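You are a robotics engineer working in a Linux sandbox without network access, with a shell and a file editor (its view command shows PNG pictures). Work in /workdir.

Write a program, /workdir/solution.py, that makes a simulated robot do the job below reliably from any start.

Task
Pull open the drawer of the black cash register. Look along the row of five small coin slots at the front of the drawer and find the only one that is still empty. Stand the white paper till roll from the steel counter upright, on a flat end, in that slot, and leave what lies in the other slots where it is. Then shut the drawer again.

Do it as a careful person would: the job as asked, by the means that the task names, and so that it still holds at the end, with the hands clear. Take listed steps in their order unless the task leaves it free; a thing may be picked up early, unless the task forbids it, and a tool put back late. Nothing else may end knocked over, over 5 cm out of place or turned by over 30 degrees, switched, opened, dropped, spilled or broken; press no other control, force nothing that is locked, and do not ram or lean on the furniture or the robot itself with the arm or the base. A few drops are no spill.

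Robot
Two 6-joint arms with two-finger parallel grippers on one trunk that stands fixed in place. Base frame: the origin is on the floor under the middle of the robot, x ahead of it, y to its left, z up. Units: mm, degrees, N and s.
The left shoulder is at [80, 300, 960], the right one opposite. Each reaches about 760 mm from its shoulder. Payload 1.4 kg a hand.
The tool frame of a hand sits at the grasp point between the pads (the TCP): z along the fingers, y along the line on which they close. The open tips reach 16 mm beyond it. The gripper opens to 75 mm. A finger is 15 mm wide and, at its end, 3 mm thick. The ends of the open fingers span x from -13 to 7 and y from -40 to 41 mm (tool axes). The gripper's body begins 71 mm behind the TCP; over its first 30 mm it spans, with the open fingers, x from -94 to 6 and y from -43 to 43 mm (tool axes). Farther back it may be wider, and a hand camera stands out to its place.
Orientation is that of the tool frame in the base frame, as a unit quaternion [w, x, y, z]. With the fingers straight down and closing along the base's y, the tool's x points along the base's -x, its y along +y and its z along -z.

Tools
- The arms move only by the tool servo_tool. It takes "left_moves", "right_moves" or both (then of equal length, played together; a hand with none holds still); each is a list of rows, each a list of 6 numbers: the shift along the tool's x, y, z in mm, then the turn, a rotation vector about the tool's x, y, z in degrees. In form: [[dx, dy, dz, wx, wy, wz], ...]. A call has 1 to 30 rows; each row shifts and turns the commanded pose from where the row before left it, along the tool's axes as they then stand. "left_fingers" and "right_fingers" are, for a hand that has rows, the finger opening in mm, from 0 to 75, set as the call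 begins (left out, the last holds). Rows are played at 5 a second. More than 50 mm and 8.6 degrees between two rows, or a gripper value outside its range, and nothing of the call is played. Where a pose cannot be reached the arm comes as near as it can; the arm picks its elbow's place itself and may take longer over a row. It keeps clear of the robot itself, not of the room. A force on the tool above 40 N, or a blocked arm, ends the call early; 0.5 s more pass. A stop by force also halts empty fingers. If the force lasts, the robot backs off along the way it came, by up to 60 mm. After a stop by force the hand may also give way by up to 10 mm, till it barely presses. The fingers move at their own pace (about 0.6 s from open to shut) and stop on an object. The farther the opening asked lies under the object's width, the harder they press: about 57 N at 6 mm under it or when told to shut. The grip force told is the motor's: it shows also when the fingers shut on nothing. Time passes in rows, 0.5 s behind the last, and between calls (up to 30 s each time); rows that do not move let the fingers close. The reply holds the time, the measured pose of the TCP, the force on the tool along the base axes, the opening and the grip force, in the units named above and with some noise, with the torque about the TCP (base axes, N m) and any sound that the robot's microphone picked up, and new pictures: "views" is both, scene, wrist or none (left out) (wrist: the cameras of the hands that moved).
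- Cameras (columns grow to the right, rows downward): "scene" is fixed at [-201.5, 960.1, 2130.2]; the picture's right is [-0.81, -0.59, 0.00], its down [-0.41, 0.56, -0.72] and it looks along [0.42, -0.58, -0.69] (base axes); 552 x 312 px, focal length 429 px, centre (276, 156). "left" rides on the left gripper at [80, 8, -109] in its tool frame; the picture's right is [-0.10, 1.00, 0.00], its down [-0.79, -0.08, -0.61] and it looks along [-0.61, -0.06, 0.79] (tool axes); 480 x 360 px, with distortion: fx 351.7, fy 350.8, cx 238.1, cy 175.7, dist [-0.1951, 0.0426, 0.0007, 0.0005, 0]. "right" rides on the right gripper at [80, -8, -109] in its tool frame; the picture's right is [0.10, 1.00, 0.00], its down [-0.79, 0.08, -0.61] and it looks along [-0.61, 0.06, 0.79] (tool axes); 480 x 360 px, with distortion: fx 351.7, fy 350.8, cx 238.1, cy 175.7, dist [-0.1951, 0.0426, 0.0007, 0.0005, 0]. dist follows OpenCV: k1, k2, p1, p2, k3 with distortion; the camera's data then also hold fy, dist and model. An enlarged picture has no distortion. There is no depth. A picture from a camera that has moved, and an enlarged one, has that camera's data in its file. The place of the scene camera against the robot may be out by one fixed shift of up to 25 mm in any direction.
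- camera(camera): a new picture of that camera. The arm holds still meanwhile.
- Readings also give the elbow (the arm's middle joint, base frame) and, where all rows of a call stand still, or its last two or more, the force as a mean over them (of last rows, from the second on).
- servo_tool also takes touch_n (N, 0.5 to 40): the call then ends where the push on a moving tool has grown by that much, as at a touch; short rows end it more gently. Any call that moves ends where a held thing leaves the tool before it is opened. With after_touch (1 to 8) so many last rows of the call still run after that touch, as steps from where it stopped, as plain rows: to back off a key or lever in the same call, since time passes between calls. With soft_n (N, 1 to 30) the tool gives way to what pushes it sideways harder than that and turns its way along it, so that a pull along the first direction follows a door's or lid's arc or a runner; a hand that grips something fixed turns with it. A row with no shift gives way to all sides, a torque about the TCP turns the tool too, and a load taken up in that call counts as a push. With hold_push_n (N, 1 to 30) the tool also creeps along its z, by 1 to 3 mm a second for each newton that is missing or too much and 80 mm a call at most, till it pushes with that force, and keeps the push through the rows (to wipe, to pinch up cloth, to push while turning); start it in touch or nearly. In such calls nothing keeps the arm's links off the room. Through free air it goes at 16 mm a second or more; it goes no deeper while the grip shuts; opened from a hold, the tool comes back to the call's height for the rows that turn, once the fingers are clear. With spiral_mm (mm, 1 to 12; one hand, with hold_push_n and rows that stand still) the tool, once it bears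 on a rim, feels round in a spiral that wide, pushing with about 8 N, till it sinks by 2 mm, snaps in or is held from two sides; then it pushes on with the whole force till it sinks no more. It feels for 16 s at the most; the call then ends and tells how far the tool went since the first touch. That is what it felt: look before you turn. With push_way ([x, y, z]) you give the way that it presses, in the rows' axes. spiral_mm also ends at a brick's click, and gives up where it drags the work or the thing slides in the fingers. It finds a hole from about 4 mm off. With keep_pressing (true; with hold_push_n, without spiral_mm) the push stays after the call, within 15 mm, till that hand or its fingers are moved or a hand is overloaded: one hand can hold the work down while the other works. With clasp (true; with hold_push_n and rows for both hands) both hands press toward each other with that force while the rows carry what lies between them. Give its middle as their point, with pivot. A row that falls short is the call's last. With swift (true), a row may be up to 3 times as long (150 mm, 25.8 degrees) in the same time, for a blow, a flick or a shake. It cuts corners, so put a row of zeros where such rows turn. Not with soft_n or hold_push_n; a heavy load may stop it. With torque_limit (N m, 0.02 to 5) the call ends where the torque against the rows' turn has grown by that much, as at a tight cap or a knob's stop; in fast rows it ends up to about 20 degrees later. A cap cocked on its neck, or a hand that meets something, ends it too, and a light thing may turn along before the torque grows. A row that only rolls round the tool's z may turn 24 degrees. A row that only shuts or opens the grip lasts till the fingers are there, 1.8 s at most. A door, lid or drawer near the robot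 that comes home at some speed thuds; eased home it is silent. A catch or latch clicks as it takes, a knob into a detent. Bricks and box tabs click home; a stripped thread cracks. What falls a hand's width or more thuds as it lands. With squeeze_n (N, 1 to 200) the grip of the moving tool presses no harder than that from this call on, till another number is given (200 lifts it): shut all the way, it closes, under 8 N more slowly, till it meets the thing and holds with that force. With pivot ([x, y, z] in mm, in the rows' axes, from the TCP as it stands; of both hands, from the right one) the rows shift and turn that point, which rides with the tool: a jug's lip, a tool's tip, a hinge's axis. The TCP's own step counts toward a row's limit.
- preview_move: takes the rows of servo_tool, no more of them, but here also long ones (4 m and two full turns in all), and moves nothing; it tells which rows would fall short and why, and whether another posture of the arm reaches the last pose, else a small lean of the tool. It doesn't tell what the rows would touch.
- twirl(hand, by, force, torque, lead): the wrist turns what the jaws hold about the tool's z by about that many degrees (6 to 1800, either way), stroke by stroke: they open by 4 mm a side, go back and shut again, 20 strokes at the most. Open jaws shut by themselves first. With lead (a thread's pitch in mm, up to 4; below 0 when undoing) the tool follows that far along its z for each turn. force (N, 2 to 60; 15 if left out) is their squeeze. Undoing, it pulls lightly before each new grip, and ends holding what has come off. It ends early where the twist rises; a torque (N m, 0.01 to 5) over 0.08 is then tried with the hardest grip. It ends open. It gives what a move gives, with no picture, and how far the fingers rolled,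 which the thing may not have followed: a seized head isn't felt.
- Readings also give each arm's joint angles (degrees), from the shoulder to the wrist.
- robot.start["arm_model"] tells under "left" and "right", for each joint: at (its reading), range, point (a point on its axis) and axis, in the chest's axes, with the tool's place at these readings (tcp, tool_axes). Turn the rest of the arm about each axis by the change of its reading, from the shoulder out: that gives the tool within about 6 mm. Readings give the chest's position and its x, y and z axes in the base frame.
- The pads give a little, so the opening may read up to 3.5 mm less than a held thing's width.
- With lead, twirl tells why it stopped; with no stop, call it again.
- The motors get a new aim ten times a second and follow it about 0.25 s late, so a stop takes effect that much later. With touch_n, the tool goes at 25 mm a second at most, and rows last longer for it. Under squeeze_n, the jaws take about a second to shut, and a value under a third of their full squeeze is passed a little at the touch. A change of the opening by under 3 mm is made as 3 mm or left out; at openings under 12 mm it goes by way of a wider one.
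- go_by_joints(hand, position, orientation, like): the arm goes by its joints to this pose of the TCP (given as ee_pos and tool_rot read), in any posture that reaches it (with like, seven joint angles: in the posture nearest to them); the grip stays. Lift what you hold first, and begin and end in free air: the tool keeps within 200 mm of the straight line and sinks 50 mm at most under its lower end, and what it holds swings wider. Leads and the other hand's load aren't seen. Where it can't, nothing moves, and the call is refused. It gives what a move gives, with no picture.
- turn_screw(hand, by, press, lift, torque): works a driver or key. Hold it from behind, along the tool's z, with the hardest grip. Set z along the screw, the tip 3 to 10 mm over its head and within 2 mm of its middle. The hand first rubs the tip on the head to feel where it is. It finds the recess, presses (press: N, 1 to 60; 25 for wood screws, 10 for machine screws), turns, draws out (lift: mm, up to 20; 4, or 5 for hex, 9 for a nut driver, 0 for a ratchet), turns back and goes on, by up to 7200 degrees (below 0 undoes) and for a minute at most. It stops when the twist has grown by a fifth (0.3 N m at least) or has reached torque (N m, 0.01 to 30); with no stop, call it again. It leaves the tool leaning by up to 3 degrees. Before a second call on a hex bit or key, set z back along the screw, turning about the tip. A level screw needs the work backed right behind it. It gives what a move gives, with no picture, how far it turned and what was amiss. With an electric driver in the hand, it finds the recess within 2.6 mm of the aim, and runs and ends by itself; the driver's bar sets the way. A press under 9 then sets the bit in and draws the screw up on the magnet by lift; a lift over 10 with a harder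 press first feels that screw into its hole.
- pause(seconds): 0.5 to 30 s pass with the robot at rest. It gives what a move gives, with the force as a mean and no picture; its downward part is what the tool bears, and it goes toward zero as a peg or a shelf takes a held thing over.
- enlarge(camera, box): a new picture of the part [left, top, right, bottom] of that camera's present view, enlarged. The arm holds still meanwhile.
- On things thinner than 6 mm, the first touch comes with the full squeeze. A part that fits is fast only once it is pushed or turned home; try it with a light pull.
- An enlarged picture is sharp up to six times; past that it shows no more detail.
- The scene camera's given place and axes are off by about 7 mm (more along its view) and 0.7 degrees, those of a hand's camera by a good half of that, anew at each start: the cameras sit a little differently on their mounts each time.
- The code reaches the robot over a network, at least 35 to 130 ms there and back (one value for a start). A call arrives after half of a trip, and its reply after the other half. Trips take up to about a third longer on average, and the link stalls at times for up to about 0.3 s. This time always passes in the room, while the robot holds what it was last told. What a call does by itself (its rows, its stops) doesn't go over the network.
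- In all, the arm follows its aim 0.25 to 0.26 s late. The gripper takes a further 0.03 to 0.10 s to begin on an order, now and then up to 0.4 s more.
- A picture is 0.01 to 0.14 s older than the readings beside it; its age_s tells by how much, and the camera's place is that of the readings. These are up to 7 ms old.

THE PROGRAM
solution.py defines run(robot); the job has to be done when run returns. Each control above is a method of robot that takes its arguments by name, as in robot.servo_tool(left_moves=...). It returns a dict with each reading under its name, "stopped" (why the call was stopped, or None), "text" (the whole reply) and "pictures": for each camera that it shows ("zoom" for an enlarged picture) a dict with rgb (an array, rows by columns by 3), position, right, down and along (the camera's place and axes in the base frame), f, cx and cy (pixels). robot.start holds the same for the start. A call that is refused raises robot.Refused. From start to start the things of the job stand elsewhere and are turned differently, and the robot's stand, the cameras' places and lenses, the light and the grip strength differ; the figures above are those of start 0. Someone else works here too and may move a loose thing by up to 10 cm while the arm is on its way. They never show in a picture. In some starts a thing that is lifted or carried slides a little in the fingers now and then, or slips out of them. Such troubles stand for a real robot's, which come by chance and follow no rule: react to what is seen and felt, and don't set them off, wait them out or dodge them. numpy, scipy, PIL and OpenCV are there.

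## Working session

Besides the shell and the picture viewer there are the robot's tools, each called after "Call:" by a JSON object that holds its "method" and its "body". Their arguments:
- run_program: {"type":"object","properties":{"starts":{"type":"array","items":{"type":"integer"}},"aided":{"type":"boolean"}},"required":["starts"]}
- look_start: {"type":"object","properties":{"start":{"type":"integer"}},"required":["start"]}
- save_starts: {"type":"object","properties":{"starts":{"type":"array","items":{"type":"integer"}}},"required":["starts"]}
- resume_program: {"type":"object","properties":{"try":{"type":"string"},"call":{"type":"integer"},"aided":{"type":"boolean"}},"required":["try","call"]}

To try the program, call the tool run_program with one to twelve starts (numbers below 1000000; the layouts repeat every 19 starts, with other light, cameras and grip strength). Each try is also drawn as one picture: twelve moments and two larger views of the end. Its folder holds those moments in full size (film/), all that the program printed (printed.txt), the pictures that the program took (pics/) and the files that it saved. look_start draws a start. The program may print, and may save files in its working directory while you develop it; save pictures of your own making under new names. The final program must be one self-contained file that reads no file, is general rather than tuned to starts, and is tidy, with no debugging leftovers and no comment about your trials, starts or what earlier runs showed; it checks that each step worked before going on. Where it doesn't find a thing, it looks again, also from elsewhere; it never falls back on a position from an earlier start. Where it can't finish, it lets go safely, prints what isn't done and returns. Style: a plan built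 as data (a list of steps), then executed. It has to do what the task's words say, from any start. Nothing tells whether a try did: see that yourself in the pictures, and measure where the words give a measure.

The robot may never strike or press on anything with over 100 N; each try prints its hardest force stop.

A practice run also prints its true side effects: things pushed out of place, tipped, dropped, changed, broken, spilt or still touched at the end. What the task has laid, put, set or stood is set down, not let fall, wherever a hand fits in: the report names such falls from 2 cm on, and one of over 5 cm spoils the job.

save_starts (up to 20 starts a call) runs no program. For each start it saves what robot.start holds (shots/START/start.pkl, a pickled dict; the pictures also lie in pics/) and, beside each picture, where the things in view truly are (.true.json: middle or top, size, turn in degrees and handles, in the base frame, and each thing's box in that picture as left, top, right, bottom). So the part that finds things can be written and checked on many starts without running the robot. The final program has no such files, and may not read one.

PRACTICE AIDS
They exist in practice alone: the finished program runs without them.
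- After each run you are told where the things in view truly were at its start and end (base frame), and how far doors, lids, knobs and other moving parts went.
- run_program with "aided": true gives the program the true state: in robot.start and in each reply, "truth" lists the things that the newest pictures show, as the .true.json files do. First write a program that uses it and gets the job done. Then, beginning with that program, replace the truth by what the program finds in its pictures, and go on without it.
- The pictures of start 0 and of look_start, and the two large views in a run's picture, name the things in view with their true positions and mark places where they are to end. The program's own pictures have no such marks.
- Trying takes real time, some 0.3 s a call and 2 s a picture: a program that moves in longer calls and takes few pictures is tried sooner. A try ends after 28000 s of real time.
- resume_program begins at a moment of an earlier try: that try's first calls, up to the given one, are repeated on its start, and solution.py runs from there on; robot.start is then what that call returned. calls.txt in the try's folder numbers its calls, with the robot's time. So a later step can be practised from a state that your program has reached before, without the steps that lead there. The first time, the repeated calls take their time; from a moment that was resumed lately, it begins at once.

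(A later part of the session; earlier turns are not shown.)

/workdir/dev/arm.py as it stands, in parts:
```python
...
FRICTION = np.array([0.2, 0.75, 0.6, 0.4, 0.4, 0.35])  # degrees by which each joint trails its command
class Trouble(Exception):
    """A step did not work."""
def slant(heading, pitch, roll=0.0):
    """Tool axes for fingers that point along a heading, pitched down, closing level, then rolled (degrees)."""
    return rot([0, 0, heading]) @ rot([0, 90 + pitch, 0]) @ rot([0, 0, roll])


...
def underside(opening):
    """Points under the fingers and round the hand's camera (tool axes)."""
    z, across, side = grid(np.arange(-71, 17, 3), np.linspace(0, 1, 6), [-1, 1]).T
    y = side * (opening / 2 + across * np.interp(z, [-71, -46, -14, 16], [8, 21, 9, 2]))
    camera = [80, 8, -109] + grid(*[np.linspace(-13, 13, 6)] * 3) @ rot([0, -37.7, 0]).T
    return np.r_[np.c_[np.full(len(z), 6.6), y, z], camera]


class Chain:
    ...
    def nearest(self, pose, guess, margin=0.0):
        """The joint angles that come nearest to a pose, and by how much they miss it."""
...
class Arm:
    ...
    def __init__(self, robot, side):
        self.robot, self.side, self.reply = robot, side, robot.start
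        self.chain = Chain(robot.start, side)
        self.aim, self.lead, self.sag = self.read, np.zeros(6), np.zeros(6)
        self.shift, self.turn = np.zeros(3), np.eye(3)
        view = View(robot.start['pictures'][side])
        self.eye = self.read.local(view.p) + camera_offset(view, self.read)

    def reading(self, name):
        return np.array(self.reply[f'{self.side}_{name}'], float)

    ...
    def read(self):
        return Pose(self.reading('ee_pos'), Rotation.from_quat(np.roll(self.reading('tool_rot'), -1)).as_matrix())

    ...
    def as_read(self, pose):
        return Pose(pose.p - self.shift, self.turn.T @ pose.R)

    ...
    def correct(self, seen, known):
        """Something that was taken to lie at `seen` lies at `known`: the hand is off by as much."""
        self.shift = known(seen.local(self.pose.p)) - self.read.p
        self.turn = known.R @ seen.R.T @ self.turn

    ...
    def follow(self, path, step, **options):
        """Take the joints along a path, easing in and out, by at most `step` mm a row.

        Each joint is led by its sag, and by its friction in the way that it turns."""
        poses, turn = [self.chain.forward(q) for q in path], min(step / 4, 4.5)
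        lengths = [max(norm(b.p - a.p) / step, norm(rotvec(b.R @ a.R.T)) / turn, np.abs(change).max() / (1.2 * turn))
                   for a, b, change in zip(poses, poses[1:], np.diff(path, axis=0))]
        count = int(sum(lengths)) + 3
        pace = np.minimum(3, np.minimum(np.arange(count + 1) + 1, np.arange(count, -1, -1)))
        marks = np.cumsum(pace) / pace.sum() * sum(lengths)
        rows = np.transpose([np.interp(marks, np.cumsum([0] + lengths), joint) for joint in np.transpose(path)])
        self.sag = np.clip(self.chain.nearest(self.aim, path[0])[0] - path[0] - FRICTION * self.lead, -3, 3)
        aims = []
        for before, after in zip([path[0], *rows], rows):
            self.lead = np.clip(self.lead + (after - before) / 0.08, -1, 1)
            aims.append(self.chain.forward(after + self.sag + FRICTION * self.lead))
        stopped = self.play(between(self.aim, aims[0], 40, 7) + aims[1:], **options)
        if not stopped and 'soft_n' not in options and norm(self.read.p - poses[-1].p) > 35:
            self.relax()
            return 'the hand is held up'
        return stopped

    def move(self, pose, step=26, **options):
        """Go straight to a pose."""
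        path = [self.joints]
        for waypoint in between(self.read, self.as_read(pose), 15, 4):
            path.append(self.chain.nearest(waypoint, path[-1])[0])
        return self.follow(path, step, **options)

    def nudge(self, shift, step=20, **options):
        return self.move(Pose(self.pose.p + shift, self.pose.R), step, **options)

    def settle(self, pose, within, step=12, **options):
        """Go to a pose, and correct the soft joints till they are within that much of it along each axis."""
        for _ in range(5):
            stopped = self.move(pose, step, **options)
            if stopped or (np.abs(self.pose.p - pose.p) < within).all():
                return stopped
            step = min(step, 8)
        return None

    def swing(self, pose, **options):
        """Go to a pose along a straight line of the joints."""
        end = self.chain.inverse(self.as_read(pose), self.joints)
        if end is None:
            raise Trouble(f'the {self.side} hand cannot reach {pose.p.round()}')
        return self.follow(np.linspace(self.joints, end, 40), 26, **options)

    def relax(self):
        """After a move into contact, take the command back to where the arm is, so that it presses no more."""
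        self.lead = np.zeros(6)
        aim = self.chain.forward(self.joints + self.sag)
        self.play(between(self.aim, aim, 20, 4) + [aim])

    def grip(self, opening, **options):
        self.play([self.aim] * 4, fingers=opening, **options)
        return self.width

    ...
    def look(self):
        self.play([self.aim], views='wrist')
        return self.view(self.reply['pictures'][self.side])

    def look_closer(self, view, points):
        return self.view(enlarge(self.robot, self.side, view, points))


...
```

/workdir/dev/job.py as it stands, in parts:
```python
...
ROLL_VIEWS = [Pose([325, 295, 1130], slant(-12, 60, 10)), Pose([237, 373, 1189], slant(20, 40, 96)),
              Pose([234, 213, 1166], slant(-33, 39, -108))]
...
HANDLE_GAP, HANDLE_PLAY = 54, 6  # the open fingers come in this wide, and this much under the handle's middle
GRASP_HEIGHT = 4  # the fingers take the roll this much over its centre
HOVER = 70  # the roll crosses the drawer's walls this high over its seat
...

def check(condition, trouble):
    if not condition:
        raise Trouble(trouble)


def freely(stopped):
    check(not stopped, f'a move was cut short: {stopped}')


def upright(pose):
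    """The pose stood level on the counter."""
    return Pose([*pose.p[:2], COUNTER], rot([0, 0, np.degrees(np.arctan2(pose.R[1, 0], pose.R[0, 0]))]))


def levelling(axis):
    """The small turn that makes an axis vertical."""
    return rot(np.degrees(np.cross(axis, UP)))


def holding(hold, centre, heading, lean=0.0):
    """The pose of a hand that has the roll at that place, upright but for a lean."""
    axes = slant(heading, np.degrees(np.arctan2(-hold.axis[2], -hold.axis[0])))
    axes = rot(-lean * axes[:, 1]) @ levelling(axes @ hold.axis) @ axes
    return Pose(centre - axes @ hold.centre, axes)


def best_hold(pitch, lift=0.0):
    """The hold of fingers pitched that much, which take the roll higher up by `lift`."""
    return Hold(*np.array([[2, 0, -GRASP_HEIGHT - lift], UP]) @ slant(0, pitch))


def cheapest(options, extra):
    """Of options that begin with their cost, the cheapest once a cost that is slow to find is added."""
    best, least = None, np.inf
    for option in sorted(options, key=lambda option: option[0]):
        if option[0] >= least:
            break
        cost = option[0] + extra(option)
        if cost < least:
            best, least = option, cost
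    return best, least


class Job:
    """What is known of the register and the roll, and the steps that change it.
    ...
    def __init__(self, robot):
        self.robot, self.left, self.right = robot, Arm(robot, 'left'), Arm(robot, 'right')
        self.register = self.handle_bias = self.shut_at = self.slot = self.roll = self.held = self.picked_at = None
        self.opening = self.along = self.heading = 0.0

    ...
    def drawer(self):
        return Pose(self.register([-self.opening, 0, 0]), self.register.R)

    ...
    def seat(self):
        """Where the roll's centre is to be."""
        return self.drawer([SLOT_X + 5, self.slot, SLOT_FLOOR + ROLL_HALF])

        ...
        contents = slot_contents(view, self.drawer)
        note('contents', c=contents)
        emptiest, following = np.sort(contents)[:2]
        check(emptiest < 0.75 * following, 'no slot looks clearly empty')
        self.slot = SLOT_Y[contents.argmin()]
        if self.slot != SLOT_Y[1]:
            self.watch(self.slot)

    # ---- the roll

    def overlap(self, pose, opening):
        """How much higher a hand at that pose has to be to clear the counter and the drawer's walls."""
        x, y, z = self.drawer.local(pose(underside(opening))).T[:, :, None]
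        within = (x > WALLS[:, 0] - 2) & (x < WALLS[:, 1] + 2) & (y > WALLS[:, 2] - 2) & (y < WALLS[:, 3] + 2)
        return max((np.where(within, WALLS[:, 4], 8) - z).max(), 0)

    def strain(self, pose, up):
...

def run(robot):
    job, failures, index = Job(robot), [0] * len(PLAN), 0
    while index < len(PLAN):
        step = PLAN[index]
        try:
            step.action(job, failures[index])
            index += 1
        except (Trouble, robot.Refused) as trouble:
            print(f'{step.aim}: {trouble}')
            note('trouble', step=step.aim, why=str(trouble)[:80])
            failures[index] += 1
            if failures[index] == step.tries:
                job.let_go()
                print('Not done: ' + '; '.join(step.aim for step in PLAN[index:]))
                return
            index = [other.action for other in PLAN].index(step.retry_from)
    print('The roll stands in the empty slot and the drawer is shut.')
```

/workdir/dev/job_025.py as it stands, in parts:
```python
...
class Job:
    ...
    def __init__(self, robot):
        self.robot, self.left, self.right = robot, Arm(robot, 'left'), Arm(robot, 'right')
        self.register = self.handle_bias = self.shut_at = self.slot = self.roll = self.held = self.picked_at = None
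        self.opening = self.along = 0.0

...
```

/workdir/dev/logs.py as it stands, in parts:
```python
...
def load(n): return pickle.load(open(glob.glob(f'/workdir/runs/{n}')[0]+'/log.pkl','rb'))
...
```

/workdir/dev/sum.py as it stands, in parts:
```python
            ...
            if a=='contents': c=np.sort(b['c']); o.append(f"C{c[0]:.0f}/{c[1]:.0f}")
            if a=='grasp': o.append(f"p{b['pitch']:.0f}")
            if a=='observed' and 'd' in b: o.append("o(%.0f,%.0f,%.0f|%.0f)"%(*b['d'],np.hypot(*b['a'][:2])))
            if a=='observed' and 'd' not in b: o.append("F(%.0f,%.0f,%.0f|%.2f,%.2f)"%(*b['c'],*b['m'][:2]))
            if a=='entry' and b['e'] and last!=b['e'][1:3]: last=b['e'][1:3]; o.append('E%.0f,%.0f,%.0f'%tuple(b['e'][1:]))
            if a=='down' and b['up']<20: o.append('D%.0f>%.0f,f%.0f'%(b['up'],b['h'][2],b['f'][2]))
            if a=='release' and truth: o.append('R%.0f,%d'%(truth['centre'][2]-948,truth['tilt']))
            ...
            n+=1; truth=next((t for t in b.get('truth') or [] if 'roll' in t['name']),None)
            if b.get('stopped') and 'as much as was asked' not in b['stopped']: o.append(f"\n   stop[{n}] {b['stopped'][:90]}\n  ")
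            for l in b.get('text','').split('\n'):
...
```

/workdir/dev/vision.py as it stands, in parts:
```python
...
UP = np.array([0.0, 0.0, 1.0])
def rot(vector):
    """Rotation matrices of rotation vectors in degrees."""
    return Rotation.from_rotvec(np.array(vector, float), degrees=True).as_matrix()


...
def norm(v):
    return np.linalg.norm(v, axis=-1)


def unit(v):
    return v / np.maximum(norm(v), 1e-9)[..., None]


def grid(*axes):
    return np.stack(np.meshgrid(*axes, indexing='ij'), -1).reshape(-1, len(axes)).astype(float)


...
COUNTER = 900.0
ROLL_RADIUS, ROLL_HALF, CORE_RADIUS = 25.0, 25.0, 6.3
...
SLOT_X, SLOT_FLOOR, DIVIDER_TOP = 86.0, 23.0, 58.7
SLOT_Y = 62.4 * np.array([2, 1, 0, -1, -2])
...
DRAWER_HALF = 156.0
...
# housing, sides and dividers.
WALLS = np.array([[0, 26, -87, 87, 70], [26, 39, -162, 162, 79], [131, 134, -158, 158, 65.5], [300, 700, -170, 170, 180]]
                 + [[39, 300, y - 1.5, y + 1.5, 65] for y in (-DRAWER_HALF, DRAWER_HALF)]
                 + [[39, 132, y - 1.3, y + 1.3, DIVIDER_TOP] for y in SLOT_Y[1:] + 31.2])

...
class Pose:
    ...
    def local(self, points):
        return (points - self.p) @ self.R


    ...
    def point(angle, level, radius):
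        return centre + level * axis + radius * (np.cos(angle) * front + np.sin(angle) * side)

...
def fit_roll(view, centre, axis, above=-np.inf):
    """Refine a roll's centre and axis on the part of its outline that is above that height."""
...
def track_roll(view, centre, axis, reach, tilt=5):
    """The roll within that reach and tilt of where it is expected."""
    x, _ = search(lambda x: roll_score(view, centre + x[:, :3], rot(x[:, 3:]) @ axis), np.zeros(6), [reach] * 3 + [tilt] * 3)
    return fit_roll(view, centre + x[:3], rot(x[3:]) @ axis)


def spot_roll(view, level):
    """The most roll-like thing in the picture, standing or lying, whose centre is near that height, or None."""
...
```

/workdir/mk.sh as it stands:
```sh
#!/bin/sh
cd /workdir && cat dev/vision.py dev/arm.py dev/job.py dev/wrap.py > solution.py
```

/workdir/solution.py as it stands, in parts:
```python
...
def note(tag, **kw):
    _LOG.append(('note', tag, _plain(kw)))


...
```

```bash
cd /workdir && cp dev/job.py dev/job_032.py && python3 - <<'E'
s=open('dev/job.py').read()
a=s.index("GRASP_HEIGHT = 4"); b=s.index("def check(")
s=s[:a]+'''GRASP_HEIGHT = 21  # the fingers take a standing roll this much over its centre, so that they stay over the dividers
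SLOT_HEADING = -25  # the way that they point at the slot
HOVER = 76  # the roll crosses the drawer's walls this high over its seat

Cylinder = namedtuple('Cylinder', 'centre axis')  # the roll in the base frame, or as it is held, in the tool frame


'''+s[b:]
a=s.index("def best_hold("); b=s.index("def cheapest(")
s=s[:a]+'''def tilt(axis):
    return np.degrees(np.arccos(min(abs(axis[2]), 1)))


def azimuth(vector):
    return np.degrees(np.arctan2(vector[1], vector[0]))


def backward(pose):
    """The level direction from the fingertips toward the wrist."""
    return unit(pose.R[:, 2] * [-1, -1, 0])


'''+s[b:]
s=s.replace("rot([0, 0, np.degrees(np.arctan2(pose.R[1, 0], pose.R[0, 0]))]))","rot(azimuth(pose.R[:, 0]) * UP))")
s=s.replace(" = self.held = self.picked_at = None"," = self.held = None").replace(" = self.along = self.heading = 0.0"," = self.along = 0.0")
s=s.replace("SLOT_X + 5, self.slot","SLOT_X + 2, self.slot")
s=s.replace('''    """Of options that begin with their cost, the cheapest once a cost that is slow to find is added."""
    best, least = None, np.inf
    for option in sorted(options, key=lambda option: option[0]):
        if option[0] >= least:
            break
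        cost = option[0] + extra(option)
        if cost < least:
            best, least = option, cost
    return best, least''','''    """Of (cost, option) pairs, the cheapest once a further cost, which is slow to find, is added; else (inf, None)."""
    least, best = np.inf, None
    for cost, option in sorted(options, key=lambda pair: pair[0]):
        if cost >= least:
            break
        cost += extra(option)
        if cost < least:
            least, best = cost, option
    return least, best''')
a=s.index("    # ---- the roll"); b=s.index("def run(robot)")
s=s[:a]+'''    # ---- choosing the left hand's poses

    def overlap(self, pose, opening):
        """How much higher a hand at that pose has to be to clear the counter and the drawer's walls."""
        x, y, z = self.drawer.local(pose(underside(opening))).T[:, :, None]
        within = (x > WALLS[:, 0]) & (x < WALLS[:, 1]) & (y > WALLS[:, 2]) & (y < WALLS[:, 3])
        return max((np.where(within, WALLS[:, 4], 6) - z).max(), 0)

    def strain(self, pose, up):
        """A cost for how far the left arm has to stretch to be that high over a pose."""
        bend = self.left.bend(Pose(pose.p + up * UP, pose.R))
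        return 0.5 * max(50 - bend, 0) if bend else np.inf

    def beside_drawer(self, point):
        """How far a point is to the left of the drawer."""
        return self.drawer.local(point)[1] - DRAWER_HALF

    def lean_at_slot(self, hold):
        """The cost, and the least lean, with which the arm can put a roll that is held so into the slot."""
        def pose(lean):
            return holding(hold, self.seat, SLOT_HEADING, lean)

        options = [(1.5 * abs(lean) + self.overlap(pose(lean), 44), lean) for lean in range(-16, 17, 4)]
        return cheapest([option for option in options if option[0] < 40], lambda lean: self.strain(pose(lean), HOVER))

    def grasp(self):
        """A grasp across the roll, clear of the walls, that suits the slot if the roll stands; or None."""
        centre, axis = self.roll
        outward, standing = azimuth(centre - self.left.chain.point[0]), tilt(axis) < 20
        headings = outward + np.arange(-75, 31, 15) if standing else azimuth(axis) + grid([-180, 0, 180], [-12, 0, 12]).sum(1)
        options = []
        for heading, pitch in grid(headings[np.abs(headings - outward) < 110], np.arange(24, 53, 4)):
            axes = slant(heading, pitch)
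            pose = Pose(centre + GRASP_HEIGHT * axis[2] * axis - 3 * rot(heading * UP)[:, 0], axes)
            lift = self.overlap(pose, self.gape())
            liking = 0.1 * abs(heading - outward) + 0.2 * abs(pitch - 44) if standing else abs(axes[:, 1] @ axis) * 30 + 0.3 * pitch
            if lift < 9 + tilt(axis) / 10:
                options.append((2 * lift + liking, Pose(pose.p + min(lift, 2 + tilt(axis) / 12) * UP, axes)))

        def ease(pose):
            cost = self.strain(pose, 25)
            if standing and cost < np.inf:
                cost += self.lean_at_slot(Cylinder(pose.local(centre), axis @ pose.R))[0]
            return cost

        return cheapest(options, ease)[1]

    def gape(self):
        """How wide the fingers open for the roll."""
        return 75 if self.beside_drawer(self.roll.centre) > 0 else 62

    def pose_aside(self):
        """The pose that has the held roll on the counter beside the drawer, as upright as the arm can."""
        options = []
        for heading, pitch in grid(np.arange(-120, 121, 15), np.arange(28, 130, 4)):
            axes = slant(heading, pitch)
            lean = np.radians(tilt(axes @ self.held.axis))
            centre = self.drawer([SLOT_X + 15, DRAWER_HALF + 170, ROLL_HALF * np.cos(lean) + ROLL_RADIUS * np.sin(lean)])
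            pose = Pose(centre - axes @ self.held.centre, axes)
            options.append((max(np.degrees(lean) - 5, 0) * 2 + 0.05 * abs(heading) + 5 * self.overlap(pose, 75), pose))
        return cheapest(options, lambda pose: self.strain(pose, 30))[1]

    # ---- the roll

    def note_roll(self, seen):
        """Take the roll to be where it was seen. On the counter, its true height and uprightness correct the hand.

        From afar, its height tells the camera's pitch better than its outline does."""
        hand = self.left
        note('roll', c=seen and seen.centre, a=seen and seen.axis * 57.3, m=seen and tuple(seen[2:]))
        check(seen, 'the roll is not to be seen')
        on_counter, axis = self.beside_drawer(seen.centre) > 0, seen.axis * np.copysign(1, seen.axis[2])
        check(seen.outline > (0.6 if on_counter else 0.45) and seen.contrast > 0.25, 'the roll is not where it was')
        turn = levelling(axis) if on_counter and tilt(axis) < 12 else np.eye(3)
        level = COUNTER + ROLL_HALF + (0 if on_counter else 33)
        ray = turn @ (seen.centre - hand.pose.p)
        if norm(ray) > 220:
            rise = np.arcsin((level - hand.pose.p[2]) / norm(ray)) - np.arcsin(ray[2] / norm(ray))
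            turn = rot(np.degrees(rise) * unit(np.cross(ray, UP))) @ turn
        centre = hand.pose.p + turn @ (seen.centre - hand.pose.p)
        centre[2] = level if on_counter else np.clip(centre[2], level - 10, level + 25)
        hand.correct(Pose(seen.centre, np.eye(3)), Pose(centre, turn))
        self.roll = Cylinder(centre, turn @ axis)

    def withdraw(self, opening):
        """Open the left hand and take it up and back, clear of the roll."""
        hand, self.held = self.left, None
        hand.relax()
        hand.grip(opening)
        hand.nudge(25 * UP + 5 * backward(hand.pose), 8)
        hand.nudge(max(COUNTER + 150 - hand.pose.p[2], 10) * UP + 40 * backward(hand.pose))

    def let_go(self):
        """Set the roll, if it is still held, down on the counter, and take the hand away."""
        hand = self.left
        pose = self.held and 40 < hand.width < 54 and self.pose_aside()
        if pose:
            hand.nudge(max(COUNTER + 145 - hand.pose.p[2], 0) * UP, 10)
            hand.move(Pose(pose.p + 70 * UP, hand.pose.R), 16)
            hand.move(Pose(pose.p + 45 * UP, pose.R), 16)
            hand.settle(Pose(pose.p + 25 * UP, pose.R), 5)
            hand.move(Pose(pose.p - 4 * UP, pose.R), 4)
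            note('aside', p=pose, got=hand.pose, f=hand.reading('contact_force'))
        if self.held or hand.pose.p[2] < COUNTER + 135:
            self.withdraw(75 if pose else float(np.clip(hand.width, 59, 75)))
        hand.shift, hand.turn = np.zeros(3), np.eye(3)

    def find_roll(self, attempt):
        hand = self.left
        self.let_go()
        for place in ROLL_VIEWS:
            if norm(hand.pose.p - place.p) > 20:
                freely((hand.move if hand.pose.p[2] < COUNTER + 200 else hand.swing)(place, fingers=75))
            seen = spot_roll(hand.look(), COUNTER + ROLL_HALF)
            if seen:
                break
        self.note_roll(seen)

    def pick_roll(self, attempt):
        """Come at the roll in stages, over its height, and look again at each, in case it has been moved."""
        hand = self.left
        for back, up, steeper in ((100, 50, 16), (45, 25, 8), (0, 0, 0)):
            grasp = self.grasp()
            check(grasp or back > 50, 'the roll or the slot is out of reach')
            grasp = grasp or Pose(self.roll.centre + 60 * UP, slant(-15, 30))
            if self.beside_drawer(self.roll.centre) < 60:
                up *= 1.5
            stages = [Pose(grasp.p + up * UP + back * backward(grasp), grasp.R @ rot([0, more, 0])) for more in range(steeper, -9, -4)]
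            stage = next((stage for stage in stages if hand.bend(stage)), stages[0])
            freely(hand.settle(stage, 2 + up / 10, 26 if back > 50 else 10, fingers=self.gape()))
            if back:
                self.note_roll(track_roll(hand.look(), *self.roll, 25))
        check(42 < hand.grip(0) < 53, 'the roll is not in the fingers')
        note('grasp', w=hand.width, rel=hand.pose.p - self.roll.centre, pitch=np.degrees(np.arcsin(-grasp.R[2, 2])), head=azimuth(grasp.R[:, 2]), q=hand.joints)
        self.held = Cylinder(hand.pose.local(self.roll.centre) * [1, 0, 1], unit(self.roll.axis @ hand.pose.R * [1, 0, 1]))
        up = 25 if self.beside_drawer(self.roll.centre) > 70 else self.seat[2] + HOVER - self.roll.centre[2]
        self.carry(Pose(hand.pose.p + up * UP + 5 * backward(grasp), grasp.R), 8)

    def carry(self, pose, step, within=np.inf):
        hand = self.left
        stopped = hand.settle(pose, within, step)
        note('carry', q=hand.joints, e=hand.pose.p - pose.p, w=hand.width)
        check(hand.width > 40 and 'left the tool' not in (stopped or ''), 'the roll slipped out of the fingers')
        freely(stopped)

    def lean(self):
        lean = self.lean_at_slot(self.held)[1]
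        note('lean', lean=lean)
        check(lean is not None, 'the roll sits askew in the fingers')
        return lean

    def sight_held(self):
        """Correct the left hand, and the roll's tilt in it, by where the right hand's camera sees the roll."""
        hand = self.left
        centre, axis = hand.pose(self.held.centre), hand.pose.R @ self.held.axis
        view = self.right.look()
        seen = track_roll(view, centre, axis, 35, 15)
        seen = fit_roll(self.right.look_closer(view, seen.centre + grid(*[[-35, 35]] * 3)), seen.centre, seen.axis)
        note('observed', c=seen.centre - self.seat, d=seen.centre - centre, a=seen.axis * 57.3, m=tuple(seen[2:]))
        check(seen.outline > 0.4, 'the roll in the hand is not to be seen')
        hand.shift = hand.shift + seen.centre - centre
        self.held = self.held._replace(axis=seen.axis @ hand.pose.R)
        return seen

    def bring_roll(self, attempt):
        """Carry the roll low over the counter to the drawer's side, then up and across to the slot."""
        lean, (x, _, _) = self.lean(), self.drawer.local(self.roll.centre)
        if self.beside_drawer(self.roll.centre) > 70:
            for place in ([min(x, SLOT_X + 50), DRAWER_HALF + 75, ROLL_HALF + 35],
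                          [SLOT_X + 15, DRAWER_HALF + 45, SLOT_FLOOR + ROLL_HALF + HOVER]):
                self.carry(holding(self.held, self.drawer(place), SLOT_HEADING, lean), 20)
        self.carry(holding(self.held, self.seat + HOVER * UP, SLOT_HEADING, lean), 20, 8)
        self.sight_held()

    def stand_roll(self, attempt):
        """Line the roll up just over the slot, lower it till it rests, and let go."""
        hand, seat = self.left, self.seat
        for _ in range(5):
            lean = self.lean()
            self.carry(holding(self.held, seat + 46 * UP, SLOT_HEADING, lean), 12, [4, 1.5, 4])
            seen = self.sight_held()
            off = np.abs((seen.centre - seat) @ self.register.R)
            if off[0] > 8 or off[1] > 3 or tilt(seen.axis) > abs(lean) + 5:
                continue
            for up, most in ((24, 32), (-3, 15)):
                self.carry(holding(self.held, seat + up * UP, SLOT_HEADING, lean), 4)
                note('down', h=hand.pose(self.held.centre) - seat, f=hand.reading('contact_force'), up=up)
                if hand.pose(self.held.centre)[2] > seat[2] + most:
                    break
            else:
                note('release', s=self.right.look() and 0)
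                return self.withdraw(58)
        raise Trouble('the roll does not go into the slot')

    def check_roll(self, attempt):
        """With the left hand away, the right hand's camera has to see the roll upright on the floor of the slot."""
        freely(self.left.move(ROLL_VIEWS[0], fingers=75))
        view = self.right.look()
        seen = track_roll(view, self.seat, UP, 18)
        closer = self.right.look_closer(view, self.seat + grid(*[[-45, 45]] * 3))
        seen = fit_roll(closer, seen.centre, UP, above=COUNTER + DIVIDER_TOP - 4)
        note('observed', c=seen.centre - self.seat, a=seen.axis * 57.3, m=tuple(seen[2:]))
        off = np.abs((seen.centre - self.seat) @ self.register.R)
        check(seen.outline > 0.65 and seen.core > 0.2 and tilt(seen.axis) < 11 and (off < [30, 12, 10]).all(),
              'the roll does not stand in the slot')


Step = namedtuple('Step', 'aim action tries retry_from')
PLAN = [
    Step('raise the hands', Job.raise_hands, 2, Job.raise_hands),
    Step('find the register', Job.find_register, 4, Job.find_register),
    Step('take the handle', Job.take_handle, 3, Job.find_register),
    Step('pull the drawer open', Job.pull_drawer, 3, Job.take_handle),
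    Step('find the empty slot', Job.find_slot, 3, Job.find_slot),
    Step('find the roll', Job.find_roll, 3, Job.find_roll),
    Step('pick up the roll', Job.pick_roll, 10, Job.find_roll),
    Step('bring the roll over the slot', Job.bring_roll, 10, Job.find_roll),
    Step('stand the roll in the slot', Job.stand_roll, 5, Job.find_roll),
    Step('see that the roll stands', Job.check_roll, 3, Job.find_roll),
    Step('shut the drawer', Job.shut_drawer, 3, Job.shut_drawer),
]


'''+s[b:]
open('dev/job.py','w').write(s)

a=open('dev/arm.py').read()
a=a.replace("    return np.r_[np.c_[np.full(len(z), 6.6), y, z], camera]","    return np.r_[np.c_[np.full(len(z), 6.6), y, z], grid([-94, 6], [-43, 43], [-71]), camera]").replace("Points under the fingers and round the hand's camera","Points under the fingers, on the gripper's body and round the hand's camera")
a=a.replace("self.aim, self.lead, self.sag = self.read, np.zeros(6), np.zeros(6)","self.aim, self.lead, self.sag, self.friction = self.read, np.zeros(6), np.zeros(6), FRICTION")
a=a.replace("- FRICTION * self.lead","- self.friction * self.lead").replace("+ FRICTION * self.lead","+ self.friction * self.lead")
old=a[a.index("    def settle("):a.index("    def swing(")]
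a=a.replace(old,'''    def settle(self, pose, within, step=12, **options):
        """Go to a pose, and correct the soft joints till they are about within that much of it along each axis.

        How far a joint that turns back overshoots or falls short tells its friction."""
        for attempt in range(5):
            lead = self.lead
            stopped = self.move(pose, step, **options)
            if attempt and not stopped:
                miss = self.joints - self.chain.nearest(self.as_read(pose), self.joints)[0]
                self.friction = np.clip(self.friction - 0.15 * miss * (self.lead - lead), 0.3 * FRICTION, 1.6 * FRICTION)
            if stopped or (np.abs(self.pose.p - pose.p) < np.multiply(within, 1 + attempt / 4)).all():
                break
            step = min(step, 8)
        note('settle', side=self.side, n=attempt + 1, e=self.pose.p - pose.p, within=within, fr=self.friction)
        return stopped

''')
open('dev/arm.py','w').write(a)
v=open('dev/vision.py').read()
v=v.replace('''WALLS = np.array([[0, 26, -87, 87, 70], [26, 39, -162, 162, 79], [131, 134, -158, 158, 65.5], [300, 700, -170, 170, 180]]
                 + [[39, 300, y - 1.5, y + 1.5, 65] for y in (-DRAWER_HALF, DRAWER_HALF)]
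                 + [[39, 132, y - 1.3, y + 1.3, DIVIDER_TOP] for y in SLOT_Y[1:] + 31.2])''','''WALLS = np.array([[0, 26, -87, 87, 70], [24, 42, -164, 164, 80], [130, 135, -158, 158, 65.5], [300, 700, -172, 172, 180]]
                 + [[42, 300, y - 5, y + 5, 65] for y in (-DRAWER_HALF, DRAWER_HALF)]
                 + [[42, 132, y - 2, y + 2, DIVIDER_TOP] for y in SLOT_Y[1:] + 31.2])''')
open('dev/vision.py','w').write(v)
s=open('dev/sum.py').read()
s=s.replace("            if a=='entry' and b['e'] and last!=b['e'][1:3]: last=b['e'][1:3]; o.append('E%.0f,%.0f,%.0f'%tuple(b['e'][1:]))\n","            if a=='lean' and b['lean']: o.append('L%.0f'%b['lean'])\n            if a=='aside': o.append('ASIDE')\n")
s=s.replace("""o.append(f"p{b['pitch']:.0f}")""","""o.append(f"p{b['pitch']:.0f},h{b.get('head',0):.0f},z{b['rel'][2]:.0f}")""")
s=s.replace("if b.get('stopped') and","if b.get('stopped') and 'left the tool' not in b['stopped'] and")
open('dev/sum.py','w').write(s)
E
./mk.sh
cat > dev/plan1.py <<'E'
import sys,pickle,time
exec(open('/workdir/solution.py').read())
class R: start=pickle.load(open('/workdir/shots/0/start.pkl','rb'))
job=Job(R); L=pickle.load(open('/workdir/tmp/layouts.pkl','rb'))
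def desc(p): return p and 'pitch %.0f z %.0f head %.0f'%(np.degrees(np.arctan2(-p.R[2,2],-p.R[2,0])),p.p[2]-900,azimuth(np.cross(p.R[:,1],UP)))
def go(tag,c,a):
    job.roll=Cylinder(np.array(c,float),np.array(a,float)); t=time.time(); g=job.grasp(); t=time.time()-t
    if not g: print(tag,'none %.1f'%t); return
    job.held=Cylinder(g.local(job.roll.centre),job.roll.axis@g.R); l=job.lean_at_slot(job.held); s=''
    if l[1] is None or tag[0]=='x':
        t1=time.time(); p=job.pose_aside(); s='aside %s lean %.0f t %.1f'%(desc(p),tilt(p.R@job.held.axis),time.time()-t1)
    print(tag,desc(g),'slot %.0f %s'%l,'t %.1f'%t,s)
for s,l in L.items():
    job.register=Pose([*l['handle'][:2],900],np.eye(3)); job.opening=288; job.slot=SLOT_Y[1]
    if len(sys.argv)<2: go(str(s),l['roll'],UP); continue
    if s not in eval(sys.argv[1]): continue
    print('==',l['handle']); D=job.drawer
    go('x by wall',D([100,190,25]),UP); go('slot1',D([100,125,55]),UP); go('slot2',D([88,62,48]),UP); go('slot2 front',D([68,62,48]),UP)
    for t in (30,54,-30,-54,90): go('slot1 tilt%d'%t,D([100,125,69 if t!=90 else 55]),rot([-t,0,0])@UP)
    go('slot1 lying x',D([95,125,55]),[1,0,0])
    for az in (0,45,90,135): go('counter lying %d'%az,D([110,240,25]),rot([0,0,az])[:,0])
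E
python3 dev/plan1.py; python3 dev/plan1.py "(1,2,17)"
```

```text
0 pitch 44 z 46 head 7 slot 0 0 t 0.0 
1 pitch 44 z 46 head -16 slot 0 0 t 0.0 
2 pitch 44 z 46 head -1 slot 0 0 t 0.0 
3 pitch 36 z 46 head -16 slot 0 0 t 0.2 
4 pitch 40 z 46 head -11 slot 0 0 t 0.1 
5 pitch 44 z 46 head -5 slot 0 0 t 0.0 
6 pitch 44 z 46 head -11 slot 0 0 t 0.0 
7 pitch 44 z 46 head 1 slot 0 0 t 0.0 
8 pitch 36 z 46 head -14 slot 0 0 t 0.4 
9 pitch 44 z 46 head -9 slot 0 0 t 0.0 
10 pitch 44 z 46 head 6 slot 0 0 t 0.0 
11 pitch 44 z 46 head -9 slot 0 0 t 0.0 
12 pitch 44 z 46 head -7 slot 0 0 t 0.0 
13 pitch 44 z 46 head -12 slot 0 0 t 0.0 
14 pitch 44 z 46 head 2 slot 0 0 t 0.0 
15 pitch 44 z 46 head -2 slot 0 0 t 0.0 
16 pitch 44 z 46 head -4 slot 0 0 t 0.0 
17 pitch 36 z 46 head -5 slot 0 0 t 0.4 
18 pitch 44 z 46 head -11 slot 0 0 t 0.0 
== [656.0, -100.0, 956.0]
x by wall pitch 44 z 46 head -57 slot 0 0 t 0.0 aside pitch 40 z 47 head 0 lean 4 t 0.1
slot1 pitch 44 z 76 head -49 slot 0 0 t 0.0 
slot2 pitch 44 z 69 head -40 slot 0 0 t 0.0 
slot2 front pitch 40 z 71 head -12 slot 0 0 t 0.0 
slot1 tilt30 pitch 24 z 85 head -90 slot 4 0 t 0.0 
slot1 tilt54 pitch 24 z 78 head -90 slot inf None t 0.0 aside pitch 76 z 42 head 0 lean 2 t 0.1
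slot1 tilt-30 pitch 24 z 85 head -90 slot inf None t 0.0 aside pitch 28 z 50 head 0 lean 34 t 0.1
slot1 tilt-54 pitch 24 z 78 head -90 slot inf None t 0.0 aside pitch 128 z 24 head 90 lean 22 t 0.3
slot1 tilt90 none 0.0
slot1 lying x none 0.0
counter lying 0 pitch 36 z 25 head 0 slot inf None t 0.0 aside pitch 124 z 29 head 90 lean 2 t 0.7
counter lying 45 pitch 36 z 25 head 33 slot inf None t 0.0 aside pitch 124 z 33 head 90 lean 12 t 0.7
counter lying 90 pitch 36 z 25 head -90 slot inf None t 0.0 aside pitch 124 z 29 head 90 lean 2 t 0.7
counter lying 135 pitch 36 z 25 head -45 slot inf None t 0.0 aside pitch 124 z 29 head 90 lean 2 t 0.7
== [706.0, -100.0, 956.0]
x by wall pitch 44 z 46 head -55 slot 0 0 t 0.0 aside pitch 40 z 47 head 0 lean 4 t 0.1
slot1 pitch 44 z 76 head -46 slot 0 0 t 0.0 
slot2 pitch 44 z 69 head -37 slot 0 0 t 0.0 
slot2 front pitch 40 z 71 head -8 slot 0 0 t 0.0 
slot1 tilt30 pitch 24 z 85 head -90 slot 13 8 t 0.0 
slot1 tilt54 pitch 24 z 78 head -90 slot inf None t 0.0 aside pitch 72 z 43 head 0 lean 6 t 0.3
slot1 tilt-30 pitch 24 z 85 head -90 slot inf None t 0.0 aside pitch 28 z 50 head 0 lean 34 t 0.1
slot1 tilt-54 pitch 24 z 78 head -90 slot inf None t 0.0 aside pitch 128 z 24 head 90 lean 22 t 0.4
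slot1 tilt90 none 0.0
slot1 lying x none 0.0
counter lying 0 pitch 36 z 25 head 0 slot inf None t 0.0 aside pitch 124 z 29 head 90 lean 2 t 0.8
counter lying 45 pitch 36 z 25 head 33 slot inf None t 0.0 aside pitch 124 z 33 head 90 lean 12 t 0.7
counter lying 90 pitch 36 z 25 head -90 slot inf None t 0.0 aside pitch 124 z 29 head 90 lean 2 t 0.8
counter lying 135 pitch 36 z 25 head -45 slot inf None t 0.0 aside pitch 124 z 29 head 90 lean 2 t 0.8
== [756.0, -100.0, 956.0]
x by wall pitch 36 z 46 head -52 slot 0 0 t 0.3 aside pitch 32 z 47 head 0 lean 4 t 0.1
slot1 pitch 36 z 76 head -43 slot 0 0 t 0.3 
slot2 pitch 32 z 71 head -34 slot 0 0 t 0.8 
slot2 front pitch 36 z 71 head -5 slot 0 0 t 0.0 
slot1 tilt30 pitch 24 z 85 head -78 slot 28 12 t 0.1 
slot1 tilt54 pitch 24 z 78 head -78 slot inf None t 0.1 aside pitch 64 z 46 head 0 lean 16 t 2.3
slot1 tilt-30 pitch 24 z 85 head -78 slot inf None t 0.1 aside pitch 28 z 50 head 0 lean 34 t 0.1
slot1 tilt-54 pitch 24 z 78 head -78 slot inf None t 0.1 aside pitch 128 z 24 head 105 lean 24 t 0.4
slot1 tilt90 none 0.0
slot1 lying x none 0.0
counter lying 0 pitch 36 z 25 head 0 slot inf None t 0.0 aside pitch 124 z 29 head 105 lean 2 t 0.9
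counter lying 45 pitch 36 z 25 head 33 slot inf None t 0.0 aside pitch 124 z 33 head 105 lean 12 t 0.9
counter lying 90 pitch 36 z 25 head -78 slot inf None t 0.1 aside pitch 124 z 33 head 105 lean 12 t 0.9
counter lying 135 pitch 36 z 25 head -45 slot inf None t 0.0 aside pitch 124 z 29 head 105 lean 2 t 0.9
```

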